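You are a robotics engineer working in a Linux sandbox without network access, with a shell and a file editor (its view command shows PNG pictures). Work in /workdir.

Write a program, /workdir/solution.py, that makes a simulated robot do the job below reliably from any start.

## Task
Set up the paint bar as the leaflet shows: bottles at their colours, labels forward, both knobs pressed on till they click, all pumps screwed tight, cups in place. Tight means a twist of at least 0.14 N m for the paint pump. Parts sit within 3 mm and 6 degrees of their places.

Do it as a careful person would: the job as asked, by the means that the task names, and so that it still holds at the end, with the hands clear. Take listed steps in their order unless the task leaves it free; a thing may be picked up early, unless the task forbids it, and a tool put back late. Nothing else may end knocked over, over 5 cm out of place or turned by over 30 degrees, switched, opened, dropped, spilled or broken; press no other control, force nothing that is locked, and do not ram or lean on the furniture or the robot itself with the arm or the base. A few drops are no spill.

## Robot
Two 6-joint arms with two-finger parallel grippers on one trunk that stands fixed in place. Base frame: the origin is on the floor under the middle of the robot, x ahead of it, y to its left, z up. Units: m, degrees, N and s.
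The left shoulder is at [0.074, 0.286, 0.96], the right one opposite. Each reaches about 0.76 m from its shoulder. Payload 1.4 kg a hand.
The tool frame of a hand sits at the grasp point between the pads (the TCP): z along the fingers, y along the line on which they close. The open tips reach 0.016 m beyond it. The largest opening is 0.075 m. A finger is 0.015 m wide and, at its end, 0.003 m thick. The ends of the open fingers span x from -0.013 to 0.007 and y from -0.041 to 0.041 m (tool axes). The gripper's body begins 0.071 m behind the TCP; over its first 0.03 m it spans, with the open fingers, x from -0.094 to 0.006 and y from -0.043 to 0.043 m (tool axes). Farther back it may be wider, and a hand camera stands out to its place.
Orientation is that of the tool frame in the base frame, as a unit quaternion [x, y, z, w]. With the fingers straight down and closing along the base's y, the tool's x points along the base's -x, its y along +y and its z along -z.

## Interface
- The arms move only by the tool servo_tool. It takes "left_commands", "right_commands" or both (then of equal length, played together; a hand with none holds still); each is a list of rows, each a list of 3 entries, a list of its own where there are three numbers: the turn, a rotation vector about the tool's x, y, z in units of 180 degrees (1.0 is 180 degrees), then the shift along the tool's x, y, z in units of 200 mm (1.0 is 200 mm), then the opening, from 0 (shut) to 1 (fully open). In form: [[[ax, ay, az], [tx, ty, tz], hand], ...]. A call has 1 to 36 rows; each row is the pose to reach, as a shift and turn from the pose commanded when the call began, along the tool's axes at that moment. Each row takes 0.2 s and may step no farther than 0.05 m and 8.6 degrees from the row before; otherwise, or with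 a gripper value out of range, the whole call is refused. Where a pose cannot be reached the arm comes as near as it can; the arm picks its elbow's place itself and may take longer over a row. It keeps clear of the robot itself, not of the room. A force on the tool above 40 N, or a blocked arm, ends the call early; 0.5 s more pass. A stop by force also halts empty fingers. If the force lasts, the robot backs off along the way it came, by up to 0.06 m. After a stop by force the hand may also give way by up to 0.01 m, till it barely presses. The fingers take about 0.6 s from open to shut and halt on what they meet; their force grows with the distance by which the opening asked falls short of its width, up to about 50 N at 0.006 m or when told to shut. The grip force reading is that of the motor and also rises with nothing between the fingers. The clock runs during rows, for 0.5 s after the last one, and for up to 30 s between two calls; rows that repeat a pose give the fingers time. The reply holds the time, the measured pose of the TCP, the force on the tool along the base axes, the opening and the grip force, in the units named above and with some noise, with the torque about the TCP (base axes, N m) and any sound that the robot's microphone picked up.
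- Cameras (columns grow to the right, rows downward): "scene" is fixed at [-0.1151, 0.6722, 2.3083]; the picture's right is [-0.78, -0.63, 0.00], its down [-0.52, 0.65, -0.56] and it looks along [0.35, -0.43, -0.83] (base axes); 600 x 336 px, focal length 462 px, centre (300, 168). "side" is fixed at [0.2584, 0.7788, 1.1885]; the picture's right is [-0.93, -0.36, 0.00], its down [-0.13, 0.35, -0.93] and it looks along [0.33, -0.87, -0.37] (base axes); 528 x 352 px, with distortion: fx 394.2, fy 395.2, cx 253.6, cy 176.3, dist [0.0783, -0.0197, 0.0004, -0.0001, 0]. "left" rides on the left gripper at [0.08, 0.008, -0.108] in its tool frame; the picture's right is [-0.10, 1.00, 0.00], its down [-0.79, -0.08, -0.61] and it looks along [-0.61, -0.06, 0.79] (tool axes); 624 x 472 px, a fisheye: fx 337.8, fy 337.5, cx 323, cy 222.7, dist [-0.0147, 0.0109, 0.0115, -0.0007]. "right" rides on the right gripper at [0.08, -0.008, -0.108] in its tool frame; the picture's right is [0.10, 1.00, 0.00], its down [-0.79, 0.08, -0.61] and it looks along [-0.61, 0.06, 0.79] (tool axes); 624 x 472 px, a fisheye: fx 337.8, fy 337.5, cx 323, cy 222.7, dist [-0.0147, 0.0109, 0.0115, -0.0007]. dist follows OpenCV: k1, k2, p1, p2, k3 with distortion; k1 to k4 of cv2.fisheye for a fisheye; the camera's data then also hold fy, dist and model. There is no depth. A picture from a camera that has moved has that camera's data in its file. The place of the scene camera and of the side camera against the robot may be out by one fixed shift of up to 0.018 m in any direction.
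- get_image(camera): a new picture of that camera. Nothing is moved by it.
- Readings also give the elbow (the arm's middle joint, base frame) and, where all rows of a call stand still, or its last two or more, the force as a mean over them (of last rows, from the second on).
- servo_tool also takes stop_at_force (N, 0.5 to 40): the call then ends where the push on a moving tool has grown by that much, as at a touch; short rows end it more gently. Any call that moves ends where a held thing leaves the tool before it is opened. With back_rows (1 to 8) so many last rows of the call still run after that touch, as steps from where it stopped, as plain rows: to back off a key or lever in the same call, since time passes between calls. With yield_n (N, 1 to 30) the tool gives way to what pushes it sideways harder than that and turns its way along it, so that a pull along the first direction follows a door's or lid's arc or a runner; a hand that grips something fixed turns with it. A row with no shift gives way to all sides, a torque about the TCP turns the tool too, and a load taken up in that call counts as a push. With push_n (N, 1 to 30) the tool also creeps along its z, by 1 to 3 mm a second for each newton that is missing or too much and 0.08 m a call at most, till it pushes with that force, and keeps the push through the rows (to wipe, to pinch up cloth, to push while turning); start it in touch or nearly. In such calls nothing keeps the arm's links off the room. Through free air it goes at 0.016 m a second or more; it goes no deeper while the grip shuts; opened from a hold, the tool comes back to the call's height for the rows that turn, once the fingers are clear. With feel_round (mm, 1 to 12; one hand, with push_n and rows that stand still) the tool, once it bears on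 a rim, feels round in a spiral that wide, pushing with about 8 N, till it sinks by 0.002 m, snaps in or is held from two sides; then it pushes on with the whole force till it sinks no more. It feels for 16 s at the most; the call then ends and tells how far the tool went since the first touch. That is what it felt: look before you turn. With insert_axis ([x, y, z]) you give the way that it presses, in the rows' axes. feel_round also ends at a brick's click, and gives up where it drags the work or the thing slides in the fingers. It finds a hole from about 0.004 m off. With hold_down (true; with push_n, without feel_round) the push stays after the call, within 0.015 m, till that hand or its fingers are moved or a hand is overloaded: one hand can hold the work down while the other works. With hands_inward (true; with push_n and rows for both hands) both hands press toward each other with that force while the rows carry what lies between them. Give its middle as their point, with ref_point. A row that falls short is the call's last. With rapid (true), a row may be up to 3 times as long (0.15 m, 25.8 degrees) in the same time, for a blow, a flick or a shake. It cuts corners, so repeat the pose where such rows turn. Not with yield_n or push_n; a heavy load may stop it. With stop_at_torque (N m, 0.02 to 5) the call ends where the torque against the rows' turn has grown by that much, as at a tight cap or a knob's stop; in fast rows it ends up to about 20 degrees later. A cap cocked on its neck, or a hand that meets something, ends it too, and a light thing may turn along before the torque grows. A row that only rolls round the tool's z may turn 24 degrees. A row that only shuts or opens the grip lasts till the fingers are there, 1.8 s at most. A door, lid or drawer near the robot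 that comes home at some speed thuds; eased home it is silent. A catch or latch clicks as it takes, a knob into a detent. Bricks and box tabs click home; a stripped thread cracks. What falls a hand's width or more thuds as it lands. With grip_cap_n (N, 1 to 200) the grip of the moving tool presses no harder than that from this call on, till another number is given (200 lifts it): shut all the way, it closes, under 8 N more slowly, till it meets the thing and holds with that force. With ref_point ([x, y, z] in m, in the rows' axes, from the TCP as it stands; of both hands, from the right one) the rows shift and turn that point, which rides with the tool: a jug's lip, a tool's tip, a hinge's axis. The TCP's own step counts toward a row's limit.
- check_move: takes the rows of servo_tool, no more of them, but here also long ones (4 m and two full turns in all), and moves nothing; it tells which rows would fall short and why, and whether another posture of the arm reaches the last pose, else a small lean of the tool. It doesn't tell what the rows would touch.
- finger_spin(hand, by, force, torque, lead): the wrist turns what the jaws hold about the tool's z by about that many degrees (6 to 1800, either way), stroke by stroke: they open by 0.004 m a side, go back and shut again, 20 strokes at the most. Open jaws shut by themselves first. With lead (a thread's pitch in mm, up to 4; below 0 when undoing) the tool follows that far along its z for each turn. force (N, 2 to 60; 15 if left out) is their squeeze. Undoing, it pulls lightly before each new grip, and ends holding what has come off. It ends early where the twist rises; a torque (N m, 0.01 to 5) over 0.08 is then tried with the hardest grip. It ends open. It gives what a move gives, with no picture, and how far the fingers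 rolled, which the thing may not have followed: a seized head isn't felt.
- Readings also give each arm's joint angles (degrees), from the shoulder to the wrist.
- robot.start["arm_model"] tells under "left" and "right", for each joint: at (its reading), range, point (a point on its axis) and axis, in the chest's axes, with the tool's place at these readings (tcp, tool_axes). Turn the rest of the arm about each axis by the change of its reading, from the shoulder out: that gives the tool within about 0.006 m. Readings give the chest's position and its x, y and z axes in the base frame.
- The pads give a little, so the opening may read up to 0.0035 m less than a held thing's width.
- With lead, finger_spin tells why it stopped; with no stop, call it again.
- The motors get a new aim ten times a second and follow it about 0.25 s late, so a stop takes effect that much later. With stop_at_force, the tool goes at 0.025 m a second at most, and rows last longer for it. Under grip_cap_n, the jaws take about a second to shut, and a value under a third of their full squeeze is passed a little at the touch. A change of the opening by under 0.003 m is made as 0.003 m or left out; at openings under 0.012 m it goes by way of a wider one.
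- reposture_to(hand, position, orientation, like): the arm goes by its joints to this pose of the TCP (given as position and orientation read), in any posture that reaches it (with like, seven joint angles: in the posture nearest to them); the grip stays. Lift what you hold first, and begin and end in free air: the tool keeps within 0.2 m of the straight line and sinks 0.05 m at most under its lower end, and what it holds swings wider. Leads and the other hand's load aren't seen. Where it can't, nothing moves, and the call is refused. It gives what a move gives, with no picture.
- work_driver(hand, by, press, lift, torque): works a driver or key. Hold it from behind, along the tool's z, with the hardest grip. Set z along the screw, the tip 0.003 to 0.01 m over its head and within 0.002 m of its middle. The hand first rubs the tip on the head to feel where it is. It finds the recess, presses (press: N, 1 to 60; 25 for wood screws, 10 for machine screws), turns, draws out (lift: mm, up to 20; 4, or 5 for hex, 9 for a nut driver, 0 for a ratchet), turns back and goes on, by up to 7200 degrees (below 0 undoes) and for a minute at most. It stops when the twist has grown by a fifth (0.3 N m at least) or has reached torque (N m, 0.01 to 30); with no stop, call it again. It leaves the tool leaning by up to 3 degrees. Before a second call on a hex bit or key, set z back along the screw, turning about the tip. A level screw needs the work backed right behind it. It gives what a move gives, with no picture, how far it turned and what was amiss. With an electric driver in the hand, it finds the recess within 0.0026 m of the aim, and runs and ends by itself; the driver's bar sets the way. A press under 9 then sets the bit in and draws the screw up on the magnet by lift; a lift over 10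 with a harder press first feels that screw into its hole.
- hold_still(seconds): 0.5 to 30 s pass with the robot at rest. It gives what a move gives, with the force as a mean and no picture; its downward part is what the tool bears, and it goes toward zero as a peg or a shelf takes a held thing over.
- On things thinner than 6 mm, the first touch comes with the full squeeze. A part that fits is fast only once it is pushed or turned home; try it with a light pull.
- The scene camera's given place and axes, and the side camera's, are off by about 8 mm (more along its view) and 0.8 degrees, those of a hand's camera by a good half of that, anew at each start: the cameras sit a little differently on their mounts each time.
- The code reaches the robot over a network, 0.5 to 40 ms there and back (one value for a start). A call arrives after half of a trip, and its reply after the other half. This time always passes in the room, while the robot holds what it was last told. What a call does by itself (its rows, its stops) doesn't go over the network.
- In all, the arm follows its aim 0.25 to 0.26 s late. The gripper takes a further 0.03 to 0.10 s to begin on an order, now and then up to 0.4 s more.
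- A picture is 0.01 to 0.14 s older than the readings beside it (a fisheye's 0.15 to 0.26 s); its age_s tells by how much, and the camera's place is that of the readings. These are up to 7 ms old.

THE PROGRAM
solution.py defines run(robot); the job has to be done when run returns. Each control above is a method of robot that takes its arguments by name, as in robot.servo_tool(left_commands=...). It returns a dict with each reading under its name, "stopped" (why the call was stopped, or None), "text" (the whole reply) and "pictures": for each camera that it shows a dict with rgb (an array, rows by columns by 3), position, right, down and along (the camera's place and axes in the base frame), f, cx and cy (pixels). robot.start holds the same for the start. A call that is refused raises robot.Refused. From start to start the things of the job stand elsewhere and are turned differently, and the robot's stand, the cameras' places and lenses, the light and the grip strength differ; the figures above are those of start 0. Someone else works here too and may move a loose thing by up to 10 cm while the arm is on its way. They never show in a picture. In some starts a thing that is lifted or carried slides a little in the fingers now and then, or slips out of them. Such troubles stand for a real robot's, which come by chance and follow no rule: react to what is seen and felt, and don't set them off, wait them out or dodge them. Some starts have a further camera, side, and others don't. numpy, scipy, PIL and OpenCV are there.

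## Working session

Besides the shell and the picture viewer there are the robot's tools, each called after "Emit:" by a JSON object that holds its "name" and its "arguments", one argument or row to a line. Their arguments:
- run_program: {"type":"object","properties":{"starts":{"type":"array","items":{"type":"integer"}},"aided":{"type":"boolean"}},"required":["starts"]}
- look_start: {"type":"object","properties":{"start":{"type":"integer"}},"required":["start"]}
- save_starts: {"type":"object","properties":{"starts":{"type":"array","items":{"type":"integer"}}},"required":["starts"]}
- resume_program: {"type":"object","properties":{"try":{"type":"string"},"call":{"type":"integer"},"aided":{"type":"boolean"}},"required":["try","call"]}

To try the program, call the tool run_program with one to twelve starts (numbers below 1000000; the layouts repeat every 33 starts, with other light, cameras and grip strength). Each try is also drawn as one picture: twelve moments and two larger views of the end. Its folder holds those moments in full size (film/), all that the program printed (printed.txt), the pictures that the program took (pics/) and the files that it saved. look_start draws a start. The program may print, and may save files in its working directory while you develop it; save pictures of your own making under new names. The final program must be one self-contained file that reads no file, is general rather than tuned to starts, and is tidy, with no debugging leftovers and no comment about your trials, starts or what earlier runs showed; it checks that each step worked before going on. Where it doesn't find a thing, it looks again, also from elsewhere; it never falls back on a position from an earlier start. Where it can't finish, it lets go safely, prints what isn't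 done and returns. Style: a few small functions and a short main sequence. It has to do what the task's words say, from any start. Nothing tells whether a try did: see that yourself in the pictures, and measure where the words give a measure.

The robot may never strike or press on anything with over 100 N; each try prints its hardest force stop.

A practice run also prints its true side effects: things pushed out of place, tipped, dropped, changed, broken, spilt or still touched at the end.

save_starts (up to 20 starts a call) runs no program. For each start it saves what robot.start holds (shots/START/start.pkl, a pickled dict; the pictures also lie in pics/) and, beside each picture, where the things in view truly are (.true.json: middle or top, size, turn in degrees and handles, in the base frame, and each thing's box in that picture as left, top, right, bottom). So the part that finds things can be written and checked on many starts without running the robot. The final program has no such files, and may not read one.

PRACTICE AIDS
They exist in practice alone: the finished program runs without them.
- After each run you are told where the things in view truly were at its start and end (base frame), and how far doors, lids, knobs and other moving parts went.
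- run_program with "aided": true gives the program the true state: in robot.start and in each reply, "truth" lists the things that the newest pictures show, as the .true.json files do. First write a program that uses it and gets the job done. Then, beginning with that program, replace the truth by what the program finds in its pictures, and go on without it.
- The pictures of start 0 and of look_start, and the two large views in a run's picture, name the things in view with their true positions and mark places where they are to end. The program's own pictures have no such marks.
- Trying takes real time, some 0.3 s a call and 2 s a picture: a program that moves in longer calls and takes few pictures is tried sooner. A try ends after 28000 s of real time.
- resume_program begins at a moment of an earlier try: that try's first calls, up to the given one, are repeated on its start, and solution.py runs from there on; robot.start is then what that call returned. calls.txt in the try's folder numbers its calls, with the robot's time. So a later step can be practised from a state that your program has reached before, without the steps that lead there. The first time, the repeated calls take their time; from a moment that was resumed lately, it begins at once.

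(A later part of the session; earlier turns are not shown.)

```bash
cd /workdir; cat src/80_handling.py
```

```text
# ---------------------------------------------------------------- taking and putting

SQUEEZE = {"cup": 5, "pump": 30}


def reach_for(world, plan, thing):
    """Brings the open fingers round the thing, guided by the hand's camera."""
    arm, planned, grip = plan.arm, thing.pose, as_taken(plan.grip)["pose"]
    park(world, world.other(arm))
    set_fingers(world, arm, plan.grip["opening"])
    travel(world, arm, arm.joints.solve(planned @ grip @ BACK_OFF))
    for back_off, tries in ((0.02, 2), (0.0, 6)):
        world.look(arm, *filter(None, (thing.parent, thing)))
        if thing.missed or norm(gap(planned, thing.pose)[3:]) > 0.015:
            raise Trouble(f"the {thing.name} is not where it was")
        arm.settle(thing.pose @ grip @ at(z=-back_off), 0.0016, tries)
    if arm.miss(thing.pose @ grip) > 0.0045:
        arm.back_off()
        raise Trouble(f"the fingers do not get round the {thing.name}")


def shut(plan, thing, force):
    plan.arm.grip(0, force)
    plan.arm.hold = plan.grip
    if not -0.005 < plan.arm.width - plan.grip["width"] < 0.004:
        let_go(plan.arm, plan.grip["opening"])
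        thing.lost = not thing.parent
        raise Trouble(f"the fingers missed the {thing.name}")


def close_on(plan, thing):
    """Shuts the fingers; the thing then rides on the hand."""
    arm, swung = plan.arm, plan.arm.pose @ at(yaw=-plan.grip["skew"])
    shut(plan, thing, SQUEEZE.get(thing.name, 200))
    held = inv(swung if plan.grip["skew"] else arm.pose) @ thing.pose
    centred = at(y=-(held @ plan.grip["pose"])[1, 3]) @ held
    thing.put(arm.joints, arm.pose @ centred, thing.play(2 + 8 * abs(plan.grip["skew"])) + spread(1, 1))
    arm.load = thing


def let_go(arm, opening):
    thing, arm.load = arm.load, None
    if thing:
        thing.put(None, thing.pose, thing.play(2))
    arm.grip(opening)
    arm.back_off()


def look_at_load(world, arm, *things):
    """Looks at the load and at these things, and gives those that are proved.
    A load that is missed may have swung round the line on which the fingers close."""
    load, proved = arm.load, world.look(arm, *things, arm.load)
    if not load.missed:
        return proved
    view, others = world.snap(arm), world.solids(load, *world.arms)
    swings = arm.pose @ at(z=0.008) @ pose(rot(1, rad(np.arange(-90, 91, 10)))) @ at(z=-0.008) @ load.local
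    fits = [fit(view, load.shape, T, load.play(4), view.screens + others) for T in swings]
    best = max(fits, key=lambda each: (each.support - 0.6 * load.kind.proof) * np.sqrt(each.count))
    if load.proved_by(best):
        load.put(arm.joints, best.pose, load.play(4))
    return world.look(arm, *things, load)


def take(world, plan, thing, height=0.03):
    """Picks the thing up, provided that it can then be carried to this height over the plan's place."""
    arm, lift = plan.arm, pick_lift(thing)
    world.tried.append(thing.pose @ plan.grip["pose"])
    park(world, world.other(arm))
    ends = shifted(np.array([thing.pose @ as_taken(plan.grip)["pose"], plan.place @ plan.grip["pose"]]), np.array([lift, UP * height]))
    if not Router(world, arm, arm.joints.solve(ends), thing, plan.grip).route():
        raise NoWay(f"there is no way to carry the {thing.name}")
    reach_for(world, plan, thing)
    close_on(plan, thing)
    arm.glide(shifted(arm.pose, lift))
    look_at_load(world, arm)


def set_down(world, arm, place, opening):
    thing = arm.load
    travel(world, arm, arm.joints.solve(shifted(place, UP * 0.03) @ inv(thing.local)))
    look_at_load(world, arm)
    arm.glide(shifted(place, UP * 0.005) @ inv(thing.local))
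    arm.glide(place @ inv(thing.local), 0.006, -UP * (thing.kind.weight + 0.5))
    let_go(arm, opening)
    thing.trust(1)
    world.look(arm, thing)


def plan_in_hand(world, arm, places, lift):
    """The best of the places for the load, held as it is."""
    grip = arm.as_held()
    costs = rate(world, arm, arm.load, places, np.array([grip]), lift)[:, 0]
    return Plan(costs.min(), arm, grip, places[costs.argmin()]) if np.isfinite(costs).any() else NO_PLAN


def let_down(world, arm):
    """Lowers the load on the spot till it or the hand is just over something, and lets go."""
    path = arm.line(shifted(arm.pose, UP * (TABLE - arm.pose[2, 3])))
    balls = Router(world, arm, path[[0, -1]], arm.load, arm.as_held()).balls(path)
    room = clearance([*world.solids(arm, arm.load), (TABLE_TOP, at(world.edge, 0, TABLE))], *balls).min(1)
    arm.follow(path[np.logical_and.accumulate((room > min(room[0], 0.002) - 0.002) & arm.reaches(path))], 0.01)
    let_go(arm, arm.hold["opening"])


def put_away(world, arm):
    """Brings the load to the handiest free place. Where that fails time and again, it is let down on the spot."""
    for _ in range(3):
        plan = plan_in_hand(world, arm, free_places(world, arm.load, strict=False), 0.03)
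        if plan.arm:
            with suppress(NoWay):
                return set_down(world, arm, plan.place, plan.grip["opening"])
    if world.setbacks < 3 or arm.load.middle[0] < world.edge + 0.02:
        raise Trouble(f"there is no room for the {arm.load.name}")
    let_down(world, arm)


def free_hands(world):
    for arm in sorted(world.arms, key=lambda arm: bool(arm.load)):
        if thing := arm.load:
            put_away(world, arm)
            thing.orient()
        park(world, arm)


def loose_parts(world, *names):
    return [thing for thing in world.named(*names) if not thing.parent]


def difficulty(world, thing):
    return min(taking_costs(world, arm, thing, GRIPS[thing.name]).min() for arm in world.arms)


def handiest(world, name):
    """The loose thing of this kind that is easiest to take, unless one lies on the base."""
    if not (loose := loose_parts(world, name)):
        raise Trouble(f"no {name} is to be seen")
    return min(loose, key=lambda thing: difficulty(world, thing)
               - 20 * (norm(apply(inv(world.base.pose), thing.middle)[:2] / BASE.half[:2], np.inf) < 1))


def lay_aside(world, thing, keep_out):
    """Moves a thing to a free place outside these solids. Tells whether there was a way."""
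    plan = min(plans(world, thing, free_places(world, thing, keep_out), 0.03, False), key=lambda plan: plan.cost, default=NO_PLAN)
    if plan.arm:
        take(world, plan, thing)
        set_down(world, plan.arm, plan.place, plan.grip["opening"])
    return bool(plan.arm)


def make_room(world, thing):
    """If the thing is hard to take, lays aside the loose part that is most in the way."""
    skin, now, costs = apply(thing.pose, thing.shape.skin), difficulty(world, thing), {}
    for other in loose_parts(world, *PARTS) if now > 9 else ():
        place, apart = other.local, cdist(skin, apply(other.pose, other.shape.skin)).min()
        if other is not thing and apart < 0.1:
            other.local = shifted(place, -UP)
            costs[other] = min(difficulty(world, thing), 50) + 30 * apart
            other.local = place
    for other in sorted(costs, key=costs.get):
        if costs[other] < now - 2 and lay_aside(world, other, [(Balls(skin, np.full(len(skin), 0.08)), np.eye(4))]):
            return


def take_for(world, thing, seat, fair):
    """Takes the thing by the best plan whose ways are free. Gives the plan, and whether it leads to the seat."""
    lift = seat.mouths[0].rim + HOVER
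    for _ in range(5):
        with suppress(NoWay):
            make_room(world, thing)
            plan, final = plan_move(world, thing, world.base.pose @ seat.poses, lift, fair)
            if plan.arm:
                take(world, plan, thing, lift if final else 0.03)
                return plan, final
    thing.lost = True
    raise Trouble(f"there is no way to take the {thing.name}")


def fetch(world, seat):
    """Takes a thing for the seat with a grip that can seat it, laying it down on the way if need be. Gives the plan.
    After every other setback, a thing that is still in the hand is tried as it is held."""
    for arm in world.arms:
        if arm.load and arm.load.name == seat.name and arm.hold["final"] and world.setbacks % 2:
            arm.load.orient()
            plan = plan_in_hand(world, arm, world.base.pose @ seat.poses, seat.mouths[0].rim + HOVER)
            if plan.cost < 12 and not len(arm.load.doubtful_faces):
                return plan
    if any(arm.load for arm in world.arms):
        free_hands(world)
    thing = handiest(world, seat.name)
    for fair in (7, 8, 10, 14, 30):
        if len(thing.doubtful_faces) or thing.name in ("knob", "pump"):
            examine(world, thing)
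        plan, final = take_for(world, thing, seat, fair)
        if final:
            return plan
        set_down(world, plan.arm, plan.place, plan.grip["opening"])
    raise Trouble(f"there is no way to seat the {thing.name}")


# ---------------------------------------------------------------- seating

HOVER = 0.012


def nearest_place(world, seat, T):
    """Of the seat's poses on the base, the one that is turned most like this pose in the room."""
    return seat.poses[norm(gap(world.base.pose @ seat.poses, T)[:, :3], axis=1).argmin()]


def over(world, arm, place, height, beside=(0, 0)):
    """The tool's pose that holds the load this high over its place on the base."""
    return world.base.pose @ shifted(place, (*beside, height)) @ inv(arm.load.local)


def height_over(world, thing, place):
    """How far the thing is over its place, where it is farthest."""
    return (apply(inv(world.base.pose) @ thing.pose, thing.shape.skin) - apply(place, thing.shape.skin))[:, 2].max()


def sits(world, thing, place, proud=0.0042):
    """Whether the thing is seen at its place, or at most this proud of it."""
    off, height = gap(place, inv(world.base.pose) @ thing.pose), height_over(world, thing, place)
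    return not thing.missed and norm(off[:3]) < rad(20) and norm(off[3:5]) < 0.007 and -0.01 < height < proud


def occupant(world, seat):
    """The thing that sits in the seat, if any. From then on it rides on the base."""
    for thing in world.named(seat.name):
        place = nearest_place(world, seat, thing.pose)
        if not thing.parent and sits(world, thing, place):
            thing.put(world.base, world.base.pose @ place, spread((0.3, 0.3, 1), 0.6))
        if thing.parent is world.base and norm((thing.local - place)[:2, 3]) < 0.02:
            return thing


def line_up(world, arm, place, height):
    """Holds the load this high over its place, as both cameras see it."""
    thing, seen = arm.load, []
    thing.loosen(thing.play(1.5))
    world.base.loosen(world.base.play(0.7))
    for _ in range(3):
        arm.settle(over(world, arm, place, height), 0.002, 2)
        for eye in (arm, world.other(arm)):
            seen += world.look(eye, world.base, thing)
        if thing not in seen and thing.missed or not any(world.base in (each, each.parent) for each in seen):
            raise Trouble(f"the {thing.name} is not to be seen over its seat")
        step = gap(arm.pose, over(world, arm, place, height))
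        if norm(step[3:]) + 0.1 * norm(step[:3]) < 0.004:
            break
    if thing.name != "pump" and thing.signs.max() > thing.signs[0] + 0.5:
        raise Trouble(f"the {thing.name} is the wrong way round")
    if clearance(world.obstacles(thing, *world.arms), *arm.balls(arm.joints.solve(over(world, arm, place, 0)))).min() < -0.0035:
        raise Trouble(f"the {thing.name} has slid too far in the fingers")


def sunk(world, arm, spot, rim):
    """How far a spot of the tool is under a height of the base."""
    return rim - apply(inv(world.base.pose) @ arm.pose, spot)[2]


def hook_in(world, arm, place, mouth, draw):
    """Tips the load so that one corner dips into the seat, and draws it into the seat's corner, twisting a little."""
    corner, way = place[:3, 3] + mouth.foot, np.sign(mouth.foot[:2])
    spot, push = apply(arm.load.local @ inv(place), corner), world.base.pose[:3, :3] @ (*way * draw, -1)

    def tipped(twist):
        turn = Rotation.from_rotvec([-0.002 / mouth.foot[1], 0.002 / mouth.foot[0], twist * 0.0008 / mouth.foot[0]])
        return at(*corner) @ pose(turn.as_matrix()) @ at(*-corner) @ place

    arm.settle(over(world, arm, tipped(0), mouth.rim + 0.003, -0.0025 * way), 0.0013, 3, spot)
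    arm.glide(over(world, arm, tipped(0), mouth.rim - 0.005, -0.0025 * way), 0.004, -UP, spot)
    for twist in (0, 1, -1, 2, -2):
        arm.glide(over(world, arm, tipped(twist), max(mouth.rim - 0.007, 0)), 0.004, push, spot)
        note('hook', twist, 1e3 * (apply(inv(world.base.pose) @ arm.pose, spot) - corner))
        if sunk(world, arm, spot, corner[2] + mouth.rim) > min(0.0065, mouth.rim / 2):
            arm.glide(over(world, arm, place, 0), 0.004, push - UP * arm.load.kind.weight, spot)
            return True
    return False


def spiral(radius, pitch):
    radii = radius * np.sqrt(np.linspace(0, 1, 120))
    return radii[:, None] * rot(2, 2 * np.pi * radii / pitch)[:, :2, 0]


def stir_in(world, arm, place, mouth):
    """Dips the load's foot into the mouth. Where it lands on the rim, it is stirred round under a light load."""
    spot, rim = apply(arm.load.local, mouth.foot), apply(place, mouth.foot) + UP * mouth.rim

    def offset():
        return apply(inv(world.base.pose) @ arm.pose, spot) - rim

    def dips(beside):
        arm.glide(over(world, arm, place, mouth.rim - 0.007, beside), 0.004, -0.5 * UP, spot)
        note('dip', 1e3 * beside, 1e3 * offset())
        return offset()[2] < -0.004

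    for start in mouth.play * np.array([(0, 0), (1, 1), (-1, -1), (1, -1), (-1, 1)]):
        arm.settle(over(world, arm, place, mouth.rim + 0.003, start), mouth.play / 2, 3, spot)
        if dips(start):
            return True
        stirring = [over(world, arm, place, mouth.rim - 0.003, start + step) for step in spiral(0.005, 0.0012)]
        arm.follow(arm.joints.solve(np.array(stirring)), 0.003, 0 * UP, spot)
        if dips(offset()[:2]):
            return True
        arm.glide(over(world, arm, place, mouth.rim + 0.004, offset()[:2]), 0.01, 0 * UP, spot)
    return False


def lower_in(world, arm, place, seat):
    """Lowers the load into its seat. Tells whether it is seen to sit there."""
    thing = arm.load
    for mouth in seat.mouths:
        if mouth is not seat.mouths[0]:
            arm.glide(over(world, arm, place, mouth.rim + 0.007), 0.01)
        line_up(world, arm, place, mouth.rim + 0.007)
        if not (hook_in(world, arm, place, mouth, seat.draw) if seat.draw else stir_in(world, arm, place, mouth)):
            return False
    arm.glide(over(world, arm, place, 0), 0.006, -UP * (thing.kind.weight + 1))
    for eye in (arm, world.other(arm)):
        world.look(eye, world.base, thing)
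    note('sits', '%.1f' % (1e3 * height_over(world, thing, place)), true_of(world, thing))
    return sits(world, thing, place, seat.proud)


def insert(world, plan, seat):
    """Brings the load over its seat and puts it in, under the other hand's eye."""
    arm, thing, clear, eyes = plan.arm, plan.arm.load, seat.mouths[0].rim + HOVER, []
    place = nearest_place(world, seat, plan.place)
    travel(world, arm, arm.joints.solve(over(world, arm, place, clear)))
    if not any(world.base in (each, each.parent) for each in look_at_load(world, arm, world.base)) and world.base.missed:
        raise Trouble("the base is not where it was")
    for _ in range(3):
        low, points = over(world, arm, place, 0), apply(thing.pose, thing.shape.skin)
        eyes.append(watch(world, arm, points[points[:, 2] < points[:, 2].min() + 0.055], np.array([low, low @ BACK_OFF]), eyes))
        if lower_in(world, arm, place, seat):
            let_go(arm, plan.grip["opening"])
            world.look(world.other(arm), world.base, thing)
            if thing.name in COLOURS and (len(thing.doubtful_faces) or thing.signs.argmax()):
                examine(world, thing)
            note('sits', '%.1f' % (1e3 * height_over(world, thing, place)))
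            if occupant(world, seat):
                return
            break
        arm.glide(over(world, arm, place, clear))
    raise Trouble(f"the {thing.name} does not sit in its seat")


# ---------------------------------------------------------------- making fast

SEATED, TIGHT = 0.17, 0.22
PITCH = 0.003


def press_on(world, knob):
    """Presses on the knob with the shut fingers, harder and harder, till it clicks."""
    grips = WORKING_GRIPS["knob"]
    rated = [(arm, taking_costs(world, arm, knob, grips)) for arm in world.arms]
    plan = min((Plan(costs.min(), arm, grips[costs.argmin()], None) for arm, costs in rated), key=lambda plan: plan.cost)
    if plan.cost == np.inf:
        raise Trouble("there is no way to press the knob")
    arm, tip = plan.arm, np.array([0, 0, 0.016])
    reach_for(world, plan, knob)
    arm.heard.clear()
    arm.glide(shifted(arm.pose, -0.005 * UP), 0.004, -2 * UP, tip)
    touch = arm.pose
    for force in (8, 14, 20, 25, 30, 34, 37):
        arm.glide(pose(touch[:3, :3], arm.pose[:3, 3]), 0.008, -force * UP, tip)
        note('press', force, 1e3 * (arm.pose - touch)[:3, 3], arm.force, arm.heard[-1])
        knob.fast = any("snap" in sound or "click" in sound for sound in arm.heard)
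        if knob.fast or norm(gap(touch, arm.pose)[3:]) > 0.02:
            break
    arm.glide(touch, 0.02, 0 * UP)
    arm.back_off()
    world.base.loosen(world.base.play(1.5))
    if not knob.fast:
        raise Trouble("the knob does not click")


def twist_on(arm, pump, stroke):
    """Turns the gripped collar by this many degrees, or till it resists. Tells whether it is tight."""
    tool, axis, hard = arm.pose, at(*pump.pose[:3, 3]), 0
    for angles in np.array_split(rad(np.arange(5, stroke + 1, 5)), (stroke + 20) // 30):
        screw = at(z=-PITCH * angles / (2 * np.pi), yaw=-angles)
        arm.follow(arm.joints.solve(axis @ screw @ inv(axis) @ tool), 0.02, -2 * UP)
        twists = [arm.twist(axis[:3, 3])]
        while len(twists) < 3 and twists[0] > 0.13:
            arm.pause()
            twists.append(arm.twist(axis[:3, 3]))
        note('turned %.0f' % deg(angles[-1]), 'twist', np.round(twists, 2).tolist(), arm.force, arm.heard[-1])
        if np.mean(twists) > (TIGHT if hard else TIGHT + 0.05):
            return True
        if hard or arm.width < arm.hold["width"] - 0.005:
            break
        if not (hard := np.mean(twists) > SEATED):
            step = angles[-1] - angles[0] + rad(5)
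            pump.local = pump.local @ at(z=-PITCH * step / (2 * np.pi), yaw=-step)
    return False


def turn_once(world, pump):
    """One stroke on the pump's collar. The grip is so light that it slips before the thread is harmed."""
    plan = plan_stroke(world, pump, WORKING_GRIPS["pump"], pump.pose @ at(yaw=-rad(np.arange(0, 241, 10))), 0.045)
    if not (arm := plan.arm):
        raise Trouble("there is no way to turn the pump")
    reach_for(world, plan, pump)
    shut(plan, pump, 18)
    note('stroke', arm.side, len(plan.place), 'w %.1f' % (1e3 * arm.width), arm.reply[arm.side + '_grasp_force'], true_of(world, pump))
    try:
        pump.fast = twist_on(arm, pump, 10 * len(plan.place) - 10)
        arm.glide(arm.pose, 0.02, 0 * UP)
    finally:
        let_go(arm, plan.grip["opening"])
        world.base.loosen(world.base.play(1))


def screw_on(world, pump):
    pump.trust(0.3 if world.setbacks else 1.5)
    for _ in range(24):
        if len(pump.doubtful_faces):
            examine(world, pump)
        pump.orient()
        pump.trust(1.5)
        turn_once(world, pump)
        if pump.fast:
            return
    raise Trouble("the pump does not get tight")


FASTEN = {"knob": press_on, "pump": screw_on}


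# ---------------------------------------------------------------- the base

CARRY = 0.028


def base_goal(world):
    """Near the robot, midway between the trays, with its front towards the robot."""
    trays = [tray.pose[1, 3] for tray in world.named("left tray", "right tray")]
    return at(max(world.edge + 0.085, 0.40), np.mean(trays) if len(trays) == 2 else world.base.pose[1, 3], TABLE, -np.pi / 2)


def base_way(start, goal, turn):
    """The poses of the base as it is drawn to the goal's place and then turned by this angle, just off the table."""
    shift = (goal - start)[:3, 3] * (1, 1, 0)
    drawn = shifted(start, np.linspace(0 * shift, shift, int(100 * norm(shift)) + 2) + UP * CARRY)
    return np.r_[drawn, drawn[-1] @ at(yaw=np.linspace(0, turn, int(12 * abs(turn)) + 2)[1:])]


def clear_site(world):
    """Lays aside the parts that are where the base is to stand."""
    site = [(BASE, base_goal(world))]
    for thing in loose_parts(world, *PARTS):
        if clearance(site, apply(thing.pose, thing.shape.skin)).min() < 0.012 and not lay_aside(world, thing, site):
            raise Trouble(f"there is no room for the {thing.name}")


def carry_base(world, plan):
    arm, base = plan.arm, world.base
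    reach_for(world, plan, base)
    close_on(plan, base)
    tools = plan.place @ inv(base.local)
    try:
        arm.settle(tools[0], 0.003, 2)
        arm.follow(arm.joints.solve(tools), 0.02)
    finally:
        if arm.width > 0.002:
            down = shifted(arm.pose, UP * (tools[0, 2, 3] - CARRY - arm.pose[2, 3]))
            arm.glide(down, 0.008, 0 * UP)
            arm.glide(down, 0.008, -UP * base.kind.weight)
        let_go(arm, plan.grip["opening"])
        base.put(None, at(*base.pose[:2, 3], TABLE, heading(base.pose)), base.play(4))
    if base not in world.look(arm, base) and base.missed:
        raise Trouble("the base is not where it was put")


def place_base(world):
    """Sets the empty base where both arms can work on it."""
    base = world.base
    for _ in range(8):
        goal = base_goal(world)
        turn = wrap(heading(goal) - heading(base.pose))
        if norm((goal - base.pose)[:2, 3]) < 0.02 and abs(turn) < rad(7):
            return
        free_hands(world)
        clear_site(world)
        ways = [base_way(base.pose, goal, each) for each in (turn, turn - np.sign(turn) * 2 * np.pi)]
        plan = min((plan_stroke(world, base, GRIPS["base"], way, CARRY) for way in ways), key=lambda plan: plan.cost)
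        if not plan.arm:
            plan = plan_stroke(world, base, WORKING_GRIPS["base"], ways[0][:9], CARRY)
        if not plan.arm:
            raise Trouble("the base is out of reach")
        carry_base(world, plan)
```

```bash
cd /workdir; cat src/60_world.py src/90_main.py
```

```text
# ---------------------------------------------------------------- the world as the robot knows it

class Thing(Frame):
    def __init__(self, belief, name, T, cov):
        super().__init__(belief, None, T, cov)
        self.name, self.kind, self.shape = name, KINDS[name], KINDS[name].shape
        self.signs, self.missed, self.lost = np.zeros(len(SIGNS[name][0]) if name in SIGNS else 1), False, False
        self.fast = False

    @property
    def middle(self):
        return apply(self.pose, self.shape.centre)

    def play(self, slip):
        """The doubt that comes of a slip by so many millimetres: any way in a hand, else on its floor."""
        half, axes = self.shape.half, np.kron(np.eye(2), self.pose[:3, :3])
        if isinstance(self.parent, Joints) or self.name in ("knob", "pump") or self.name in PARTS and lean(self.pose) > 0.5:
            return axes @ spread(slip * np.minimum(0.04 / np.sqrt(half @ half - half ** 2), 1), slip) @ axes.T
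        return spread(slip * min(0.04 / norm(half), 1) * np.array([0.1, 0.1, 1]), slip * np.array([1, 1, 0.1]))

    def proved_by(self, found):
        """Less proof is asked of a thing that is felt between the fingers."""
        proof = self.kind.proof * (0.8 if isinstance(self.parent, Joints) else 1)
        return found.count and found.support > proof + 0.5 / np.sqrt(found.count)

    def read_signs(self, view, others):
        """Gathers signs of which way round it lies."""
        if self.name in SIGNS:
            ways, signs = SIGNS[self.name]
            self.signs = self.signs + signs(view, self.pose @ ways, others)

    @property
    def doubtful_faces(self):
        """While it is not clear which way round it lies: the sides from which that can be seen."""
        if self.name not in SIGNS:
            return np.zeros((0, 3))
        likely = SIGNS[self.name][0][self.signs > self.signs.max() - 0.5]
        return (self.pose @ likely)[:, :3, :3] @ FACES[self.name] if np.ptp(likely, axis=0).max() > 0.9 else np.zeros((0, 3))

    def trust(self, most):
        """Lets the signs gathered so far count this much at most."""
        self.signs = self.signs * most / max(self.signs.max(), most)

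    def orient(self):
        """Takes the likeliest way round."""
        if best := np.argmax(self.signs):
            self.local, self.signs = self.local @ SIGNS[self.name][0][best], np.roll(self.signs, -best)


class World:
    def __init__(self, robot):
        self.belief, self.known, self.edge, self.rng = Belief(), [], 0.2, np.random.default_rng(0)
        self.base, self.surveys, self.setbacks, self.leads, self.tried = None, 0, 0, [], []
        self.arms = [Arm(robot, self.belief, side) for side in SIDES]
        for arm in self.arms:
            self.gauge_fingers(arm.snap(robot.start["pictures"][arm.side]))

    @property
    def things(self):
        """The things whose places are known."""
        return [each for each in self.known if not each.lost and not (each.parent and each.parent is self.base and self.base.lost)]

    def riders(self, name):
        """The shapes that go along with a thing of this kind, and their poses on it."""
        return [(each.shape, each.local) for each in self.known if name == "base" and each.parent and each.parent is self.base]

    def named(self, *names):
        return [thing for thing in self.things if thing.name in names]

    def other(self, arm):
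        return self.arms[arm is self.arms[0]]

    def solids(self, *without):
        """Shapes and poses of the things and arms."""
        return [(each.shape, each.pose) for each in self.things if each not in without] + [
            (Balls(*arm.balls()), np.eye(4)) for arm in self.arms if arm not in without]

    def obstacles(self, *without):
        """While a tall thing may stand anywhere, the table counts as being as high as that."""
        top = TABLE if len(self.named("base", *COLOURS)) == 5 else 0.9
        return self.solids(*without) + [(TRUNK, np.eye(4)), (TABLE_TOP, at(self.edge, 0, top))]

    def floor(self, points):
        """The height of the tray or table under the points."""
        trays = [(abs(apply(inv(tray.pose), points)[..., :2]) < TRAY.half[:2]).all(-1) for tray in self.named("left tray", "right tray")]
        return np.where(np.any(trays, 0), TRAY_TOP, TABLE)

    def snap(self, arm):
        view = arm.snap()
        view.screens = self.solids(arm, *self.things)
        return view

    def gauge_fingers(self, view):
        """Learns from a view where the fingers are against the camera."""
        arm = view.arm
        view.camera, free, view.free = arm.camera.pose, view.free, np.ones_like(view.free)
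        slope = arm.joints.slope(arm.pose[:3, 3]) - arm.camera.slope(arm.pose[:3, 3])
        doubt = self.belief.doubt(slope) + spread(0.05, 0.2)
        self.belief.absorb(slope, doubt, fit(view, Fingers(arm.width), arm.pose, doubt))
        view.free = free

    def match(self, view, thing, slips=(0,)):
        """Fits a thing to a view, and corrects all that is believed if it is there.
        With slips, it is tried whether it fits better for having moved by about so many millimetres."""
        eye = view.arm.camera
        view.camera = eye.pose
        slope = thing.slope(thing.pose[:3, 3]) - eye.slope(thing.pose[:3, 3])
        depth = np.r_[0, 0, 0, thing.middle - eye.pose[:3, 3]] * 0.00025 / np.median(thing.shape.half)
        doubt = self.belief.doubt(slope) + spread(0.04, 0.15) + np.outer(depth, depth)
        others = view.screens + self.solids(thing, *self.arms)
        fits = [fit(view, thing.shape, thing.pose, doubt + thing.play(slip), others) for slip in slips]
        best = np.argmax([each.support - (0.04 + 0.2 / np.sqrt(each.count + 1) + 2 / (each.count + 1)) * rank for rank, each in enumerate(fits)])
        if thing.proved_by(fits[best]):
            thing.loosen(thing.play(slips[best]))
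            self.belief.absorb(slope, doubt + thing.play(slips[best]), fits[best])
            view.camera = eye.pose
            thing.read_signs(view, others)
        return fits[best]

    def ground(self, thing):
        """Takes it that a thing which seems to sink into the floor, or to float just over it, rests on it."""
        for _ in range(2):
            points = apply(thing.pose, thing.shape.skin)
            heights = points[:, 2] - self.floor(points)
            if heights.min() < 0.002:
                slope, weights = thing.slope(points[heights.argmin()]), np.eye(6)[5] / 0.0005 ** 2
                self.belief.absorb(slope, self.belief.doubt(slope), Fit(None, np.diag(weights), -weights * heights.min(), 1, 1))

    def look(self, arm, *things):
        """Takes a picture and fits these things to it, then the other parts near by. Gives those that it proves."""
        view, near = self.snap(arm), arm.camera.pose[:3, 3]
        others = [each for each in self.named(*PARTS) if each not in things and norm(each.middle - near) < (0.3 if each.parent else 0.4)]
        proved = []
        for thing in (*things, *others):
            found = self.match(view, thing, (0,) if thing not in things else (0, 2) if thing.parent is self.base else (0, 3, 10))
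            if thing.proved_by(found):
                proved.append(thing)
            if found.count > 25:
                thing.missed = found.support < 0.6 * thing.kind.proof
        return proved

    def recall(self, views, things=()):
        """Goes through earlier views again, with what has been learnt since. Gives the fits."""
        fits = []
        for view in views:
            joints = view.arm.joints
            now = joints.q, joints.lag
            joints.stand_at(view.q, view.lag)
            fits += [self.match(view, thing, (0, 3)) for thing in things]
            view.camera, eye = view.arm.camera.pose, view.arm.camera.pose[:3, 3]
            view.doubt = self.belief.doubt(view.arm.camera.slope(eye) - sum(base.slope(eye) for base in self.named("base")))
            joints.stand_at(*now)
        return fits

    def best_views(self, views, shape, T, others, count):
        """The views that show most of a shape, nearness counted in."""
        points = apply(T, shape.skin[::1 + len(shape.skin) // 24])
        worths = [view.sees(points, view.screens + others).mean() / norm(view.camera[:3, 3] - points.mean(0)) ** 2 for view in views]
        return [views[k] for k in np.argsort(worths)[:-count - 1:-1] if worths[k] > 1]

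    def weigh(self, views, name, T):
        """Refines a hunch in the views that show it best. Gives the evidence for it, its pose and doubt."""
        kind, others, evidence = KINDS[name], self.solids(*self.arms), 0.0
        shift, turn, tilt = 6 + 60 * norm(kind.shape.half), 3 + 0.2 / norm(kind.shape.half), slant(name, T)
        if name in COLOURS and not perched(name, T):
            T = shifted(T, UP * (self.floor(T[:3, 3]) - apply(T, kind.shape.skin)[:, 2].min()))
        trial = Thing(Belief(), name, T, spread((tilt, tilt, turn), (shift, shift, min(4, 2 * tilt + 0.2))))
        for rank, view in enumerate(self.best_views(views, kind.shape, T, others, 4)):
            lever = np.eye(6)
            lever[3:, :3] = np.cross(np.eye(3), T[:3, 3] - view.camera[:3, 3]).T
            doubt = trial.belief.cov + lever @ view.doubt @ lever.T + spread(0.1, 0.5)
            riders = [(shape, trial.pose @ local) for shape, local in self.riders(name)]
            found = fit(view, kind.shape, trial.pose, doubt, view.screens + others + riders)
            if trial.proved_by(found):
                trial.belief.absorb(np.eye(6), doubt, found)
            evidence += (found.support - kind.proof) * np.sqrt(found.count)
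            if rank and evidence < 0:
                break
        return evidence, trial.pose, trial.belief.cov

    def lost(self, name):
        return [each for each in self.known if each.name == name and each.lost]

    def guesses(self, views, name, spots, count):
        """Poses to try for a missing thing. One that was lost may still be there, or have fallen over or onto something."""
        kind, lost = KINDS[name], self.lost(name)
        groups = [(rests, spots) for rests in kind.rests + kind.fallen * bool(lost)]
        if lost and name in PARTS:
            near = spots[cdist(spots, [each.middle[:2] for each in lost]).min(1) < 0.16]
            groups += [(shifted(rests, UP * height), near) for rests, _ in groups for height in PERCHES]
        return [each.pose for each in lost] + [T for group in groups for T in hunches(views, name, *group, count, self.riders(name))]

    def verdicts(self, views, name, guesses):
        """The guesses weighed, the best first, but for those that run into known things."""
        shape = KINDS[name].shape
        weighed = [self.weigh(views, name, T) for T in guesses if self.vacant(shape, T, 0.008)]
        return sorted((each for each in weighed if self.vacant(shape, each[1], 0.004)), key=lambda each: -each[0])

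    def search(self, views, name, area):
        """Adds the things of a kind that the views show within the area (x0, x1, y0, y1) and that are not known yet.
        If one is still missing, the best guesses and some blind spots are kept as leads."""
        kind, known = KINDS[name], -1
        while known < (known := len(self.named(name))) < kind.number:
            spots = np.stack(grid(np.arange(*area[:2], 0.005), np.arange(*area[2:], 0.005)), 1)
            for twin in self.named(name):
                spots = spots[norm(spots - twin.pose[:2, 3], axis=1) > 0.022]
            for view in views if self.surveys else ():
                view.explain([(LIP if "tray" in each.name else each.shape, each.pose) for each in self.things if each is not self.base])
            verdicts = self.verdicts(views, name, self.guesses(views, name, spots, 3 + 2 * (kind.number - known)))
            if self.lost(name) and name in TOPPLING:
                end_for_end = pose(rot(0, np.pi), UP * kind.shape.solids[0].z1)
                verdicts += self.verdicts(views, name, [T @ end_for_end for _, T, _ in verdicts[:3]])
                verdicts.sort(key=lambda each: -each[0])
            for evidence, T, cov in verdicts:
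                if len(self.named(name)) < kind.number and evidence > max(1.5, 0.7 * verdicts[0][0]) and self.vacant(kind.shape, T, 0.004):
                    self.adopt(views, name, T, 4 * cov)
            if known == len(self.named(name)) and name in PARTS:
                self.leads += [apply(T, kind.shape.skin) for _, T, _ in verdicts[:2]] + self.blind_spots(views, name, 2)

    def blind_spots(self, views, name, count):
        """Patches that the views show poorly, near where a thing of this kind was lost or is laid out."""
        lost, others = self.lost(name), self.solids(*self.arms)
        home = lost[0].middle if lost else (0.55, self.base.pose[1, 3] + np.mean(KINDS[name].sides))
        points = np.c_[self.rng.normal((np.clip(home[0], 0.35, 0.65), home[1]), 0.1, (120, 2)), np.full(120, TRAY_TOP + 0.012)]
        points = points[(points[:, 0] > self.edge) & (points[:, 0] < 0.76) & (clearance(others, points) > 0.003)]
        worths = sum(view.sees(points, view.screens + others) / norm(view.camera[:3, 3] - points, axis=1) ** 4 for view in views)
        worst = distinct(pose(p=points), -worths, count, 0.15, 1)
        return [points[norm(points - points[k], axis=1) < 0.05] for k in worst]

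    def adopt(self, views, name, T, cov):
        """Believes in a new thing, or in a lost one at its new place."""
        if not self.lost(name):
            self.known.append(Thing(self.belief, name, T, cov))
            self.known[-1].lost = True
        thing = min(self.lost(name), key=lambda each: norm(each.pose[:3, 3] - T[:3, 3]))
        thing.put(None, T, cov)
        thing.signs, thing.missed, thing.lost = 0 * thing.signs, False, False
        self.base = self.base or thing
        self.recall(self.best_views(views, thing.shape, T, self.solids(thing, *self.arms), 7), [thing])
        thing.orient()
        if name in PARTS:
            self.ground(thing)
        thing.lost = not self.vacant(thing.shape, thing.pose, 0.006, thing)

    def verify(self, views, thing):
        """Gives a thing up for lost if views that should show it do not."""
        fits = self.recall(self.best_views(views, thing.shape, thing.pose, self.solids(thing, *self.arms), 4), [thing])
        thing.missed = False
        thing.lost = sum(each.count for each in fits) > 40 and sum((each.support - 0.8 * thing.kind.proof) * each.count for each in fits) < 0

    def vacant(self, shape, T, depth, itself=None):
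        """Whether a shape would stand free of the known things, but for this depth."""
        cores = apply(T, np.array([np.r_[s.middle, (s.z0 + s.z1) / 2] for s in shape.solids]))
        points = np.r_[apply(T, shape.skin), cores]
        return all(thing.shape.distance(apply(inv(thing.pose), points)).min() > -depth
                   for thing in self.things if "tray" not in thing.name and thing.name != "rack" and itself not in (thing, thing.parent or thing))

    def find_all(self, views):
        """Checks what is known against a survey's views, and seeks what is missing.
        The base comes first, for it tells where the cameras truly were."""
        self.leads = []
        for view in views:
            view.table = np.median(view.arm.tables, 0)
        self.recall(views)
        central = sorted(views, key=lambda view: norm(view.pixels(np.array([0.5, 0.0, TABLE])) - (320, 100)))
        for thing in self.named("base"):
            self.verify(views, thing)
        for view in central:
            self.search([view], "base", (0.25, 0.8, -0.4, 0.5))
        if not self.named("base"):
            raise Trouble("the base is not to be seen")
        self.recall(central, [self.base])
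        self.recall(views)
        for thing in self.named(*PARTS, "rack"):
            if not thing.parent:
                self.verify(views, thing)
        if not self.surveys:
            xs = np.arange(0.1, 0.5, 0.004)
            shares = agreement(views, np.stack(grid(xs, np.linspace(-0.5, 0.5, 60), [TABLE]), 1), PAINT["table"]).reshape(len(xs), -1).mean(1)
            self.edge = xs[np.argmax(shares > shares.max() / 2)]
        for name, kind in KINDS.items():
            if len(self.named(name)) < kind.number:
                self.recall(views)
                sides = (-0.7, 0.7) if self.surveys and name in PARTS else kind.sides
                self.search(views, name, (self.edge, 0.85, *self.base.pose[1, 3] + np.array(sides)))
        for rack in self.lost("rack"):  # Its last place is still best kept clear of.
            rack.lost = False
        self.surveys += 1


# ---------------------------------------------------------------- when something has gone wrong

def draw_clear(world, arm):
    """Raises the load straight up till it is free of the other things."""
    thing = arm.load
    raised = shifted(thing.pose, np.outer(np.arange(0, 0.13, 0.01), UP))
    free = clearance(world.solids(thing, *world.arms), apply(raised, thing.shape.skin)).min(1) > 0.005
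    arm.glide_towards(raised[free.argmax()] @ inv(thing.local), 0.01)


def seek_dropped(world, arm):
    """Looks whether what has left the hand is still there, or has dropped into the seat under it."""
    thing = arm.load
    let_go(arm, WIDEST / 2)
    for place in (world.base.pose @ nearest_place(world, seat, thing.pose) for seat in SEATS if seat.name == thing.name):
        if norm((place - thing.pose)[:2, 3]) < 0.012:
            thing.put(None, place, thing.play(2))
    thing.lost = thing not in world.look(arm, thing)


def check_load(world, arm):
    """Where the load is not seen where it is thought to be, it is sought where it was gripped."""
    thing = arm.load
    if thing not in look_at_load(world, arm) and world.setbacks > 1:
        thing.put(arm.joints, arm.pose @ inv(arm.hold["pose"]), thing.play(4))
        thing.trust(0.1)
        look_at_load(world, arm)
    draw_clear(world, arm)


def take_stock(world):
    """Gets the hands clear, and looks the table over anew."""
    for arm in world.arms:
        if arm.load and arm.width < 0.002:
            seek_dropped(world, arm)
        elif arm.load:
            check_load(world, arm)
        elif clearance(world.obstacles(arm), *arm.balls()).min() < 0.003:
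            arm.back_off()
    survey(world)


def persist(world, step, *arguments):
    """Does a step. After a setback it takes stock and tries again. Tells whether it was done."""
    world.tried = []
    for world.setbacks in range(9):
        try:
            if world.setbacks:
                take_stock(world)
            step(world, *arguments)
            return True
        except Trouble as trouble:
            print("Setback:", trouble)
    return False


# ---------------------------------------------------------------- the job

def is_done(world, seat):
    thing = occupant(world, seat)
    return bool(thing) and (thing.fast or seat.name not in FASTEN)


def install(world, seat):
    if not any(thing.parent is world.base for thing in world.things):
        place_base(world)
    if not occupant(world, seat):
        insert(world, fetch(world, seat), seat)
    if not is_done(world, seat):
        FASTEN[seat.name](world, occupant(world, seat))


def run(robot):
    world = World(robot)
    if persist(world, survey):
        for seat in SEATS:
            if not persist(world, install, seat):
                break
    persist(world, free_hands)
    undone = [seat.name for seat in SEATS if not is_done(world, seat)]
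    print("Not done: " + ", ".join(undone) if undone else "The paint bar is set up.")
```

```bash
cd /workdir; cat src/55_arm.py src/40_belief.py
```

```text
# ---------------------------------------------------------------- driving an arm

WIDEST = 0.075
BACK_OFF = at(z=-0.04)


class Trouble(Exception):
    """A step went wrong; it may be tried again."""


class NoWay(Trouble):
    """A move was not begun."""


def read_tool(reply, side):
    return pose(Rotation.from_quat(reply[side + "_orientation"]).as_matrix(), reply[side + "_position"])


def read_camera(picture):
    return pose(np.transpose([picture["right"], picture["down"], picture["along"]]), picture["position"])


# The joints are springs (N m per radian) with friction: each trails its order by a slack that builds up over a short way.
# The shoulder's slack grows with the weight on it.
STIFFNESS = np.array([80, 80, 75, 10.5, 10, 10])
SLACK, SLACK_GAIN = rad([0.24, 0.2, 0.45, 0.42, 0.32, 0.34]), rad([0, 0.045, 0, 0, 0, 0])
SLACK_WAY = rad([0.25, 0.08, 0.07, 0.11, 0.19, 0.15])


def trail(slack, move, most):
    full = most * np.sign(move)
    return full + (slack - full) * np.exp(-abs(move) / SLACK_WAY)


class Arm:
    """Poses are true poses in the room; q are joint angles as the arm reads them.
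    The order last given is q plus the slack, the flex under the load's weight and the press, and a trim."""

    def __init__(self, robot, belief, side):
        self.robot, self.side, self.opening, self.tables, self.heard = robot, side, WIDEST, [], []
        self.load, self.hold, self.stops = None, None, np.zeros((0, 6))
        reading = read_tool(robot.start, side)
        self.mount = inv(reading) @ read_camera(robot.start["pictures"][side])
        self.joints = Joints(belief, side, inverse(side, reading))
        self.camera = Frame(belief, self.joints, self.mount, spread(0.3, 4))
        self.order, self.slack, self.trim = self.joints.q, np.zeros(6), np.zeros(6)
        self.read(robot.start)

    @property
    def pose(self):
        return self.joints.pose

    def as_held(self):
        """The grip on the load as it is seen to be."""
        grip = self.hold.copy()
        grip["pose"] = inv(self.load.local)
        return grip

    def read(self, reply):
        self.reply, self.width = reply, reply[self.side + "_width"]
        self.force = np.array(reply.get(self.side + "_mean force", reply[self.side + "_contact_force"]))
        self.joints.stand_at(inverse(self.side, read_tool(reply, self.side)))
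        self.heard.append(str(reply.get("heard")))

    def balls(self, q=None, width=None):
        q, width = self.joints.q if q is None else q, self.width if width is None else width
        centres, radii = arm_balls(self.side, q + self.joints.bias, width)
        return apply(self.joints.foot, centres), radii

    def flex(self, qs, push=None, spot=None):
        """How far the orders must lead the joints to bear the load, and to push with a force at a spot of the tool."""
        axes, points, tools = chain(self.side, qs)
        middle = apply(self.load.local, self.load.shape.centre) if self.load else np.zeros(3)
        forces = [(middle, UP * self.load.kind.weight if self.load else 0 * UP), (middle if spot is None else spot, 0 * UP if push is None else push)]
        return sum(np.cross(axes, apply(tools, where)[..., None, :] - points) @ force for where, force in forces) / STIFFNESS

    def most_slack(self, q):
        return SLACK + SLACK_GAIN * abs(weight_torques(self.side, q))

    def twist(self, point):
        """The torque on the hand about an upright axis through a point."""
        return self.reply[self.side + "_ft_torque"][2] + np.cross(self.pose[:3, 3] - point, self.force)[2]

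    def play(self, orders, **options):
        """Runs one row for each order."""
        steps = inv(forward(self.side, self.order)) @ forward(self.side, orders)
        rows = [[(rotvec(step) / np.pi).tolist(), (step[:3, 3] / 0.2).tolist(), self.opening / WIDEST] for step in steps]
        try:
            self.read(self.robot.servo_tool(**{self.side + "_commands": rows}, **options))
        except self.robot.Refused as refusal:
            raise Trouble(f"a move was refused ({refusal})") from None
        self.order = orders[-1]
        if self.reply["stopped"]:
            self.take_stop(self.reply["stopped"])

    def take_stop(self, reason):
        """A stop sets the order to the place reached. It is harmless if the arm only lagged at the end of a long reach."""
        q, aim = self.joints.q, self.order - self.slack - self.trim - self.flex(self.order)
        sag = self.flex(q) * ("left the tool" not in reason)
        self.slack, self.trim = -np.clip(sag, -self.most_slack(q), self.most_slack(q)), np.zeros(6)
        self.order = q + sag + self.slack
        if "blocked" not in reason or norm(gap(*forward(self.side, [q, aim]))[3:]) > 0.05 or norm(self.force) > 12:
            raise Trouble(f"the {self.side} arm was {reason}")

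    def pause(self, rows=1, **options):
        self.play([self.order] * rows, **options)

    def reaches(self, qs):
        return self.joints.room(qs) > min(-rad(1.5), self.joints.room(self.joints.q) - 0.01)

    def follow(self, path, pace=0.04, push=None, spot=None):
        """Goes along a dense path, at most the pace (m) a row, starting and stopping gently.
        With a push (N) it is in touch with something; else it goes through free air."""
        if not self.reaches(path).all():
            raise Trouble(f"the {self.side} arm cannot reach")
        while len(path):
            slacks, most = [self.slack], self.most_slack(path[-1])
            for move in np.diff(np.r_[[self.joints.q], path], axis=0):
                slacks.append(trail(slacks[-1], move, most))
            orders = np.r_[[self.order], path + slacks[1:] + self.flex(path, push, spot) + self.trim]
            steps = gap(*forward(self.side, [orders[:-1], orders[1:]]))
            way = np.r_[0, np.cumsum(np.maximum(norm(steps[:, :3], axis=1) / min(rad(8), 4 * pace), norm(steps[:, 3:], axis=1) / pace) + 1e-9)]
            end = max(np.searchsorted(way, 22, "right") - 1, 1)
            time = np.linspace(0, 1, min(int(1.3 * way[end]) + 2, 35))[1:]
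            marks = way[end] * (time - 0.3 * np.sin(2 * np.pi * time) / (2 * np.pi))
            self.slack = slacks[end]
            rows = np.transpose([np.interp(np.r_[0, marks, way[end]], way, joint) for joint in orders.T])
            self.play(rows[1:])
            if push is None and not self.reply["stopped"]:
                self.review(rows, path[end - 1])
            path = path[end:]

    def review(self, rows, aim):
        """After rows meant for free air: goes back along them if the arm has met something, else learns from them."""
        weight, q = self.load.kind.weight if self.load else 0.0, self.joints.q
        short = norm(gap(*forward(self.side, [q, aim]))[3:])
        resisted = (norm(self.force + UP * weight) - weight / 2) * (short > 0.004)
        if resisted > (3.8 if short > 0.018 else 7):
            self.play(rows[max(norm(rows - q, axis=1).argmin() - 2, 0):][::-1])
            raise Trouble(f"the {self.side} arm has met something")
        if resisted < 4.5:
            self.learn(aim - q, self.most_slack(q))

    def learn(self, short, most):
        """Puts down what a move fell short by to slack, then to trim, and the rest to a misjudged order."""
        slack = np.clip(self.slack + 0.77 * short, -most, most)
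        trim, bound = self.trim + short + self.slack - slack, most + 0.4 * abs(self.flex(self.joints.q))
        self.slack, self.trim = slack, np.clip(trim, -bound, bound)
        self.order = self.order + self.trim - trim

    def line(self, T):
        """The path on which the tool goes straight to a pose."""
        step = gap(self.pose, T)
        return self.joints.solve(between(self.pose, T, np.linspace(0, 1, int(100 * norm(step[3:]) + 30 * norm(step[:3])) + 2)[1:]))

    def glide(self, T, pace=0.02, push=None, spot=None):
        self.follow(self.line(T), pace, push, spot)

    def glide_towards(self, T, pace=0.02):
        """Goes as far as the joints allow."""
        path = self.line(T)
        self.follow(path[np.logical_and.accumulate(self.reaches(path))], pace)

    def back_off(self):
        self.glide_towards(self.pose @ BACK_OFF)

    def miss(self, aim, point=(0, 0, 0)):
        """How far this point of the tool is from where the pose puts it; the height matters less."""
        return norm((apply(aim, point) - apply(self.pose, point)) * (1, 1, 0.55)) + 0.02 * norm(gap(self.pose, aim)[:3])

    def settle(self, aim, within, tries, point=(0, 0, 0)):
        for _ in range(tries):
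            if self.miss(aim, point) > within:
                self.glide(aim)

    def grip(self, opening, force=200):
        self.opening = np.clip(opening, 0, WIDEST)
        self.pause(grip_cap_n=force)

    def snap(self, picture=None):
        """A view of the hand's camera."""
        if picture is None:
            self.pause()
            picture = self.robot.get_image(camera=self.side)["pictures"][self.side]
            self.joints.stand_at(inverse(self.side, read_camera(picture) @ inv(self.mount)))
        view = View(picture, self.width, self.camera.local)
        if len(self.tables) < 9:
            self.tables.append(table_colour(view.rgb))
        view.arm, view.q, view.lag, view.camera = self, self.joints.q, self.joints.lag, self.camera.pose
        view.table = np.median(self.tables, 0)
        return view


# ---------------------------------------------------------------- what the robot believes

def spread(turn, shift):
    """The covariance of a nudge from its spreads in degrees and millimetres."""
    return np.diag(np.r_[rad(turn) * np.ones(3), np.array(shift) * np.ones(3) / 1e3]) ** 2


class Belief:
    """A Kalman filter over the errors of the joints, the cameras' mounts and the things' poses."""

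    def __init__(self):
        self.cov, self.frames = np.zeros((0, 0)), []

    def enrol(self, frame, cov):
        frame.block = slice(len(self.cov), len(self.cov) + len(cov))
        self.cov = np.pad(self.cov, (0, len(cov)))
        self.frames.append(frame)
        self.loosen(frame, cov)

    def loosen(self, frame, cov, keep=1.0):
        """Adds doubt about a frame, and keeps the given share of its old error."""
        self.cov[frame.block] *= np.reshape(keep, (-1, 1))
        self.cov[:, frame.block] *= keep
        self.cov[frame.block, frame.block] += cov

    def doubt(self, slope):
        return slope @ self.cov @ slope.T

    def absorb(self, slope, doubt, found):
        gain = self.cov @ slope.T @ np.linalg.inv(np.eye(6) + found.information @ doubt)
        steps = gain @ found.pull
        self.cov -= gain @ found.information @ slope @ self.cov
        self.cov = (self.cov + self.cov.T) / 2
        for frame in self.frames:
            frame.correct(steps[frame.block])


class Frame:
    """Something that rides on its parent, or stands in the room, at a pose that is not known exactly."""

    def __init__(self, belief, parent, local, cov):
        self.belief, self.parent, self.local = belief, parent, local
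        belief.enrol(self, cov)

    @property
    def pose(self):
        return self.parent.pose @ self.local if self.parent else self.local

    def correct(self, step):
        self.local = nudged(self.local, step)

    def slope(self, point):
        """How the errors nudge a frame that rides on this one at the point."""
        slope = self.parent.slope(point) if self.parent else np.zeros((6, len(self.belief.cov)))
        R = self.parent.pose[:3, :3] if self.parent else np.eye(3)
        slope[:, self.block] += np.block([[R, 0 * R], [np.cross(R.T, point - self.pose[:3, 3]).T, R]])
        return slope

    def loosen(self, cov, keep=1.0):
        """Adds doubt that is given in the room's axes."""
        R = np.kron(np.eye(2), self.parent.pose[:3, :3] if self.parent else np.eye(3))
        self.belief.loosen(self, R.T @ cov @ R, keep)

    def put(self, parent, T, cov):
        """Starts afresh at a pose in the room."""
        self.parent, self.local = parent, inv(parent.pose) @ T if parent else T
        self.loosen(cov, keep=0.0)


class Joints:
    """Where an arm truly is: its stand and its joints' zeros are off, it sags, it has slack, and its turret has play."""

    ZERO, SAG = rad([0.3, 0.5, 0.5, 2.8, 1.8, 2.8]), rad([0, 0.06, 0.15, 0.4, 0.4, 0.1])
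    SLACK, PLAY = rad(0.12), rad(0.14)

    def __init__(self, belief, side, q):
        self.belief, self.side, self.q, self.lag, self.errors = belief, side, q, 0.0, np.zeros(18)
        self.stand = Frame(belief, None, at(*shoulder(side)), spread(0.5, (6, 4, 3)))
        belief.enrol(self, np.diag(np.r_[self.ZERO, self.SAG, np.full(6, self.SLACK)]) ** 2)
        self.correct(0)

    def basis(self, q):
        return np.c_[np.eye(6), np.diag(weight_torques(self.side, q)), np.eye(6)]

    def correct(self, step):
        self.errors += step
        self.mix, self.foot = self.basis(self.q), self.stand.pose @ at(*-shoulder(self.side))
        self.bias = self.mix @ self.errors - self.lag * np.eye(6)[0]
        self.pose = self.place(self.q)

    def place(self, q):
        """The tool's true pose at these readings."""
        return self.foot @ forward(self.side, q + self.bias)

    def solve(self, T):
        """The readings at which the tool truly has this pose."""
        return inverse(self.side, inv(self.foot) @ T) - self.bias

    def room(self, q):
        """How far the readings are from the joints' ends, which come sooner where a joint's zero is off."""
        shift = 1.5 * self.bias
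        return np.minimum(q + np.minimum(shift, 0) - JOINT_MIN, JOINT_MAX - q - np.maximum(shift, 0)).min(-1)

    def slope(self, point):
        slope = self.stand.slope(point)
        slope[:, self.block] = jacobian(self.side, self.q + self.bias, apply(inv(self.foot), point)) @ self.mix
        return slope

    def lag_at(self, q):
        return np.clip(self.lag + q[0] - self.q[0], -self.PLAY, self.PLAY)

    def stand_at(self, q, lag=None):
        """Takes a new reading; the farther the arm has moved, the less is left of its old slack."""
        keep = np.exp(-norm(q - self.q) / 1.5 - min(norm(q - self.q), 0.02))
        shares = np.r_[np.ones(12), np.full(6, keep)]
        self.belief.loosen(self, np.diag((1 - shares ** 2) * self.SLACK ** 2), shares)
        self.q, self.lag = q, self.lag_at(q) if lag is None else lag
        self.correct((shares - 1) * self.errors)
```

```bash
cd /workdir; ls runs | tail -20; ls runs/029_start103 | head -20; ls -t w/*.py | head -20; cat w/e3.py
```

```text
025_start78
025_start79
025_start83
025_start89
025_start94
025_start95
026_start78
027_start100
027_start101
027_start102
027_start103
027_start104
027_start105
027_start106
027_start107
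027_start108
027_start109
028_start102
028_start103
029_start103
calls.txt
ck_survey.pkl
film
film.png
fr.pkl
log.txt
pics
printed.txt
probe.pkl
solution.py
w/t105.py
w/e7.py
w/t104.py
w/t103.py
w/t102.py
w/t101.py
w/e6.py
w/cs.py
w/t100.py
w/final_027.py
w/e5.py
w/build.py
w/t92.py
w/t93.py
w/t91.py
w/t90.py
w/t89.py
w/p1.py
w/t88.py
w/t87.py
_take = take
def take(world, plan, thing, *h):
    note('take', thing.name, plan.arm.side, 'cost %.1f tilt %.0f w %.0f' % (plan.cost, deg(np.arccos(-(thing.pose @ plan.grip['pose'])[2, 2])), 1e3 * plan.grip['width']), 'signs', thing.signs[:4]); _take(world, plan, thing, *h); note('width %.1f' % (1e3 * plan.arm.width), true_of(world, thing))
_print = print
def print(*a, **k):
    if a and a[0] == 'Setback:':
        _print('|', SPY.n, str(a[1])[4:44], end=' '); note('SETBACK', a[1], '|', ' < '.join(f.name for f in traceback.extract_tb(a[1].__traceback__)[:0:-1])); save(WORLD, f'trouble{SPY.n}', False)
    else: _print(*a, **k)
_survey = survey
def survey(world):
    _survey(world); m = [(n, k.number - len(world.named(n))) for n, k in KINDS.items() if len(world.named(n)) < k.number]; note('missing', m)
    if m: print('missing', m, end=' ')
def run(robot):
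    global WORLD
    WORLD = world = begin(robot); ok = True
    if not world.things:
        ok = persist(world, survey); save(world, 'survey')
    for k, seat in enumerate(SEATS):
        if is_done(world, seat): continue
        if not ok or not (ok := persist(world, install, seat)): break
        note('done', true_of(world, occupant(world, seat))); save(world, f'{seat.name}{k}')
    persist(world, free_hands); save(world, 'end')
    print('\nundone', [seat.name for seat in SEATS if not is_done(world, seat)], 'cpu %.0f' % time.process_time())
```

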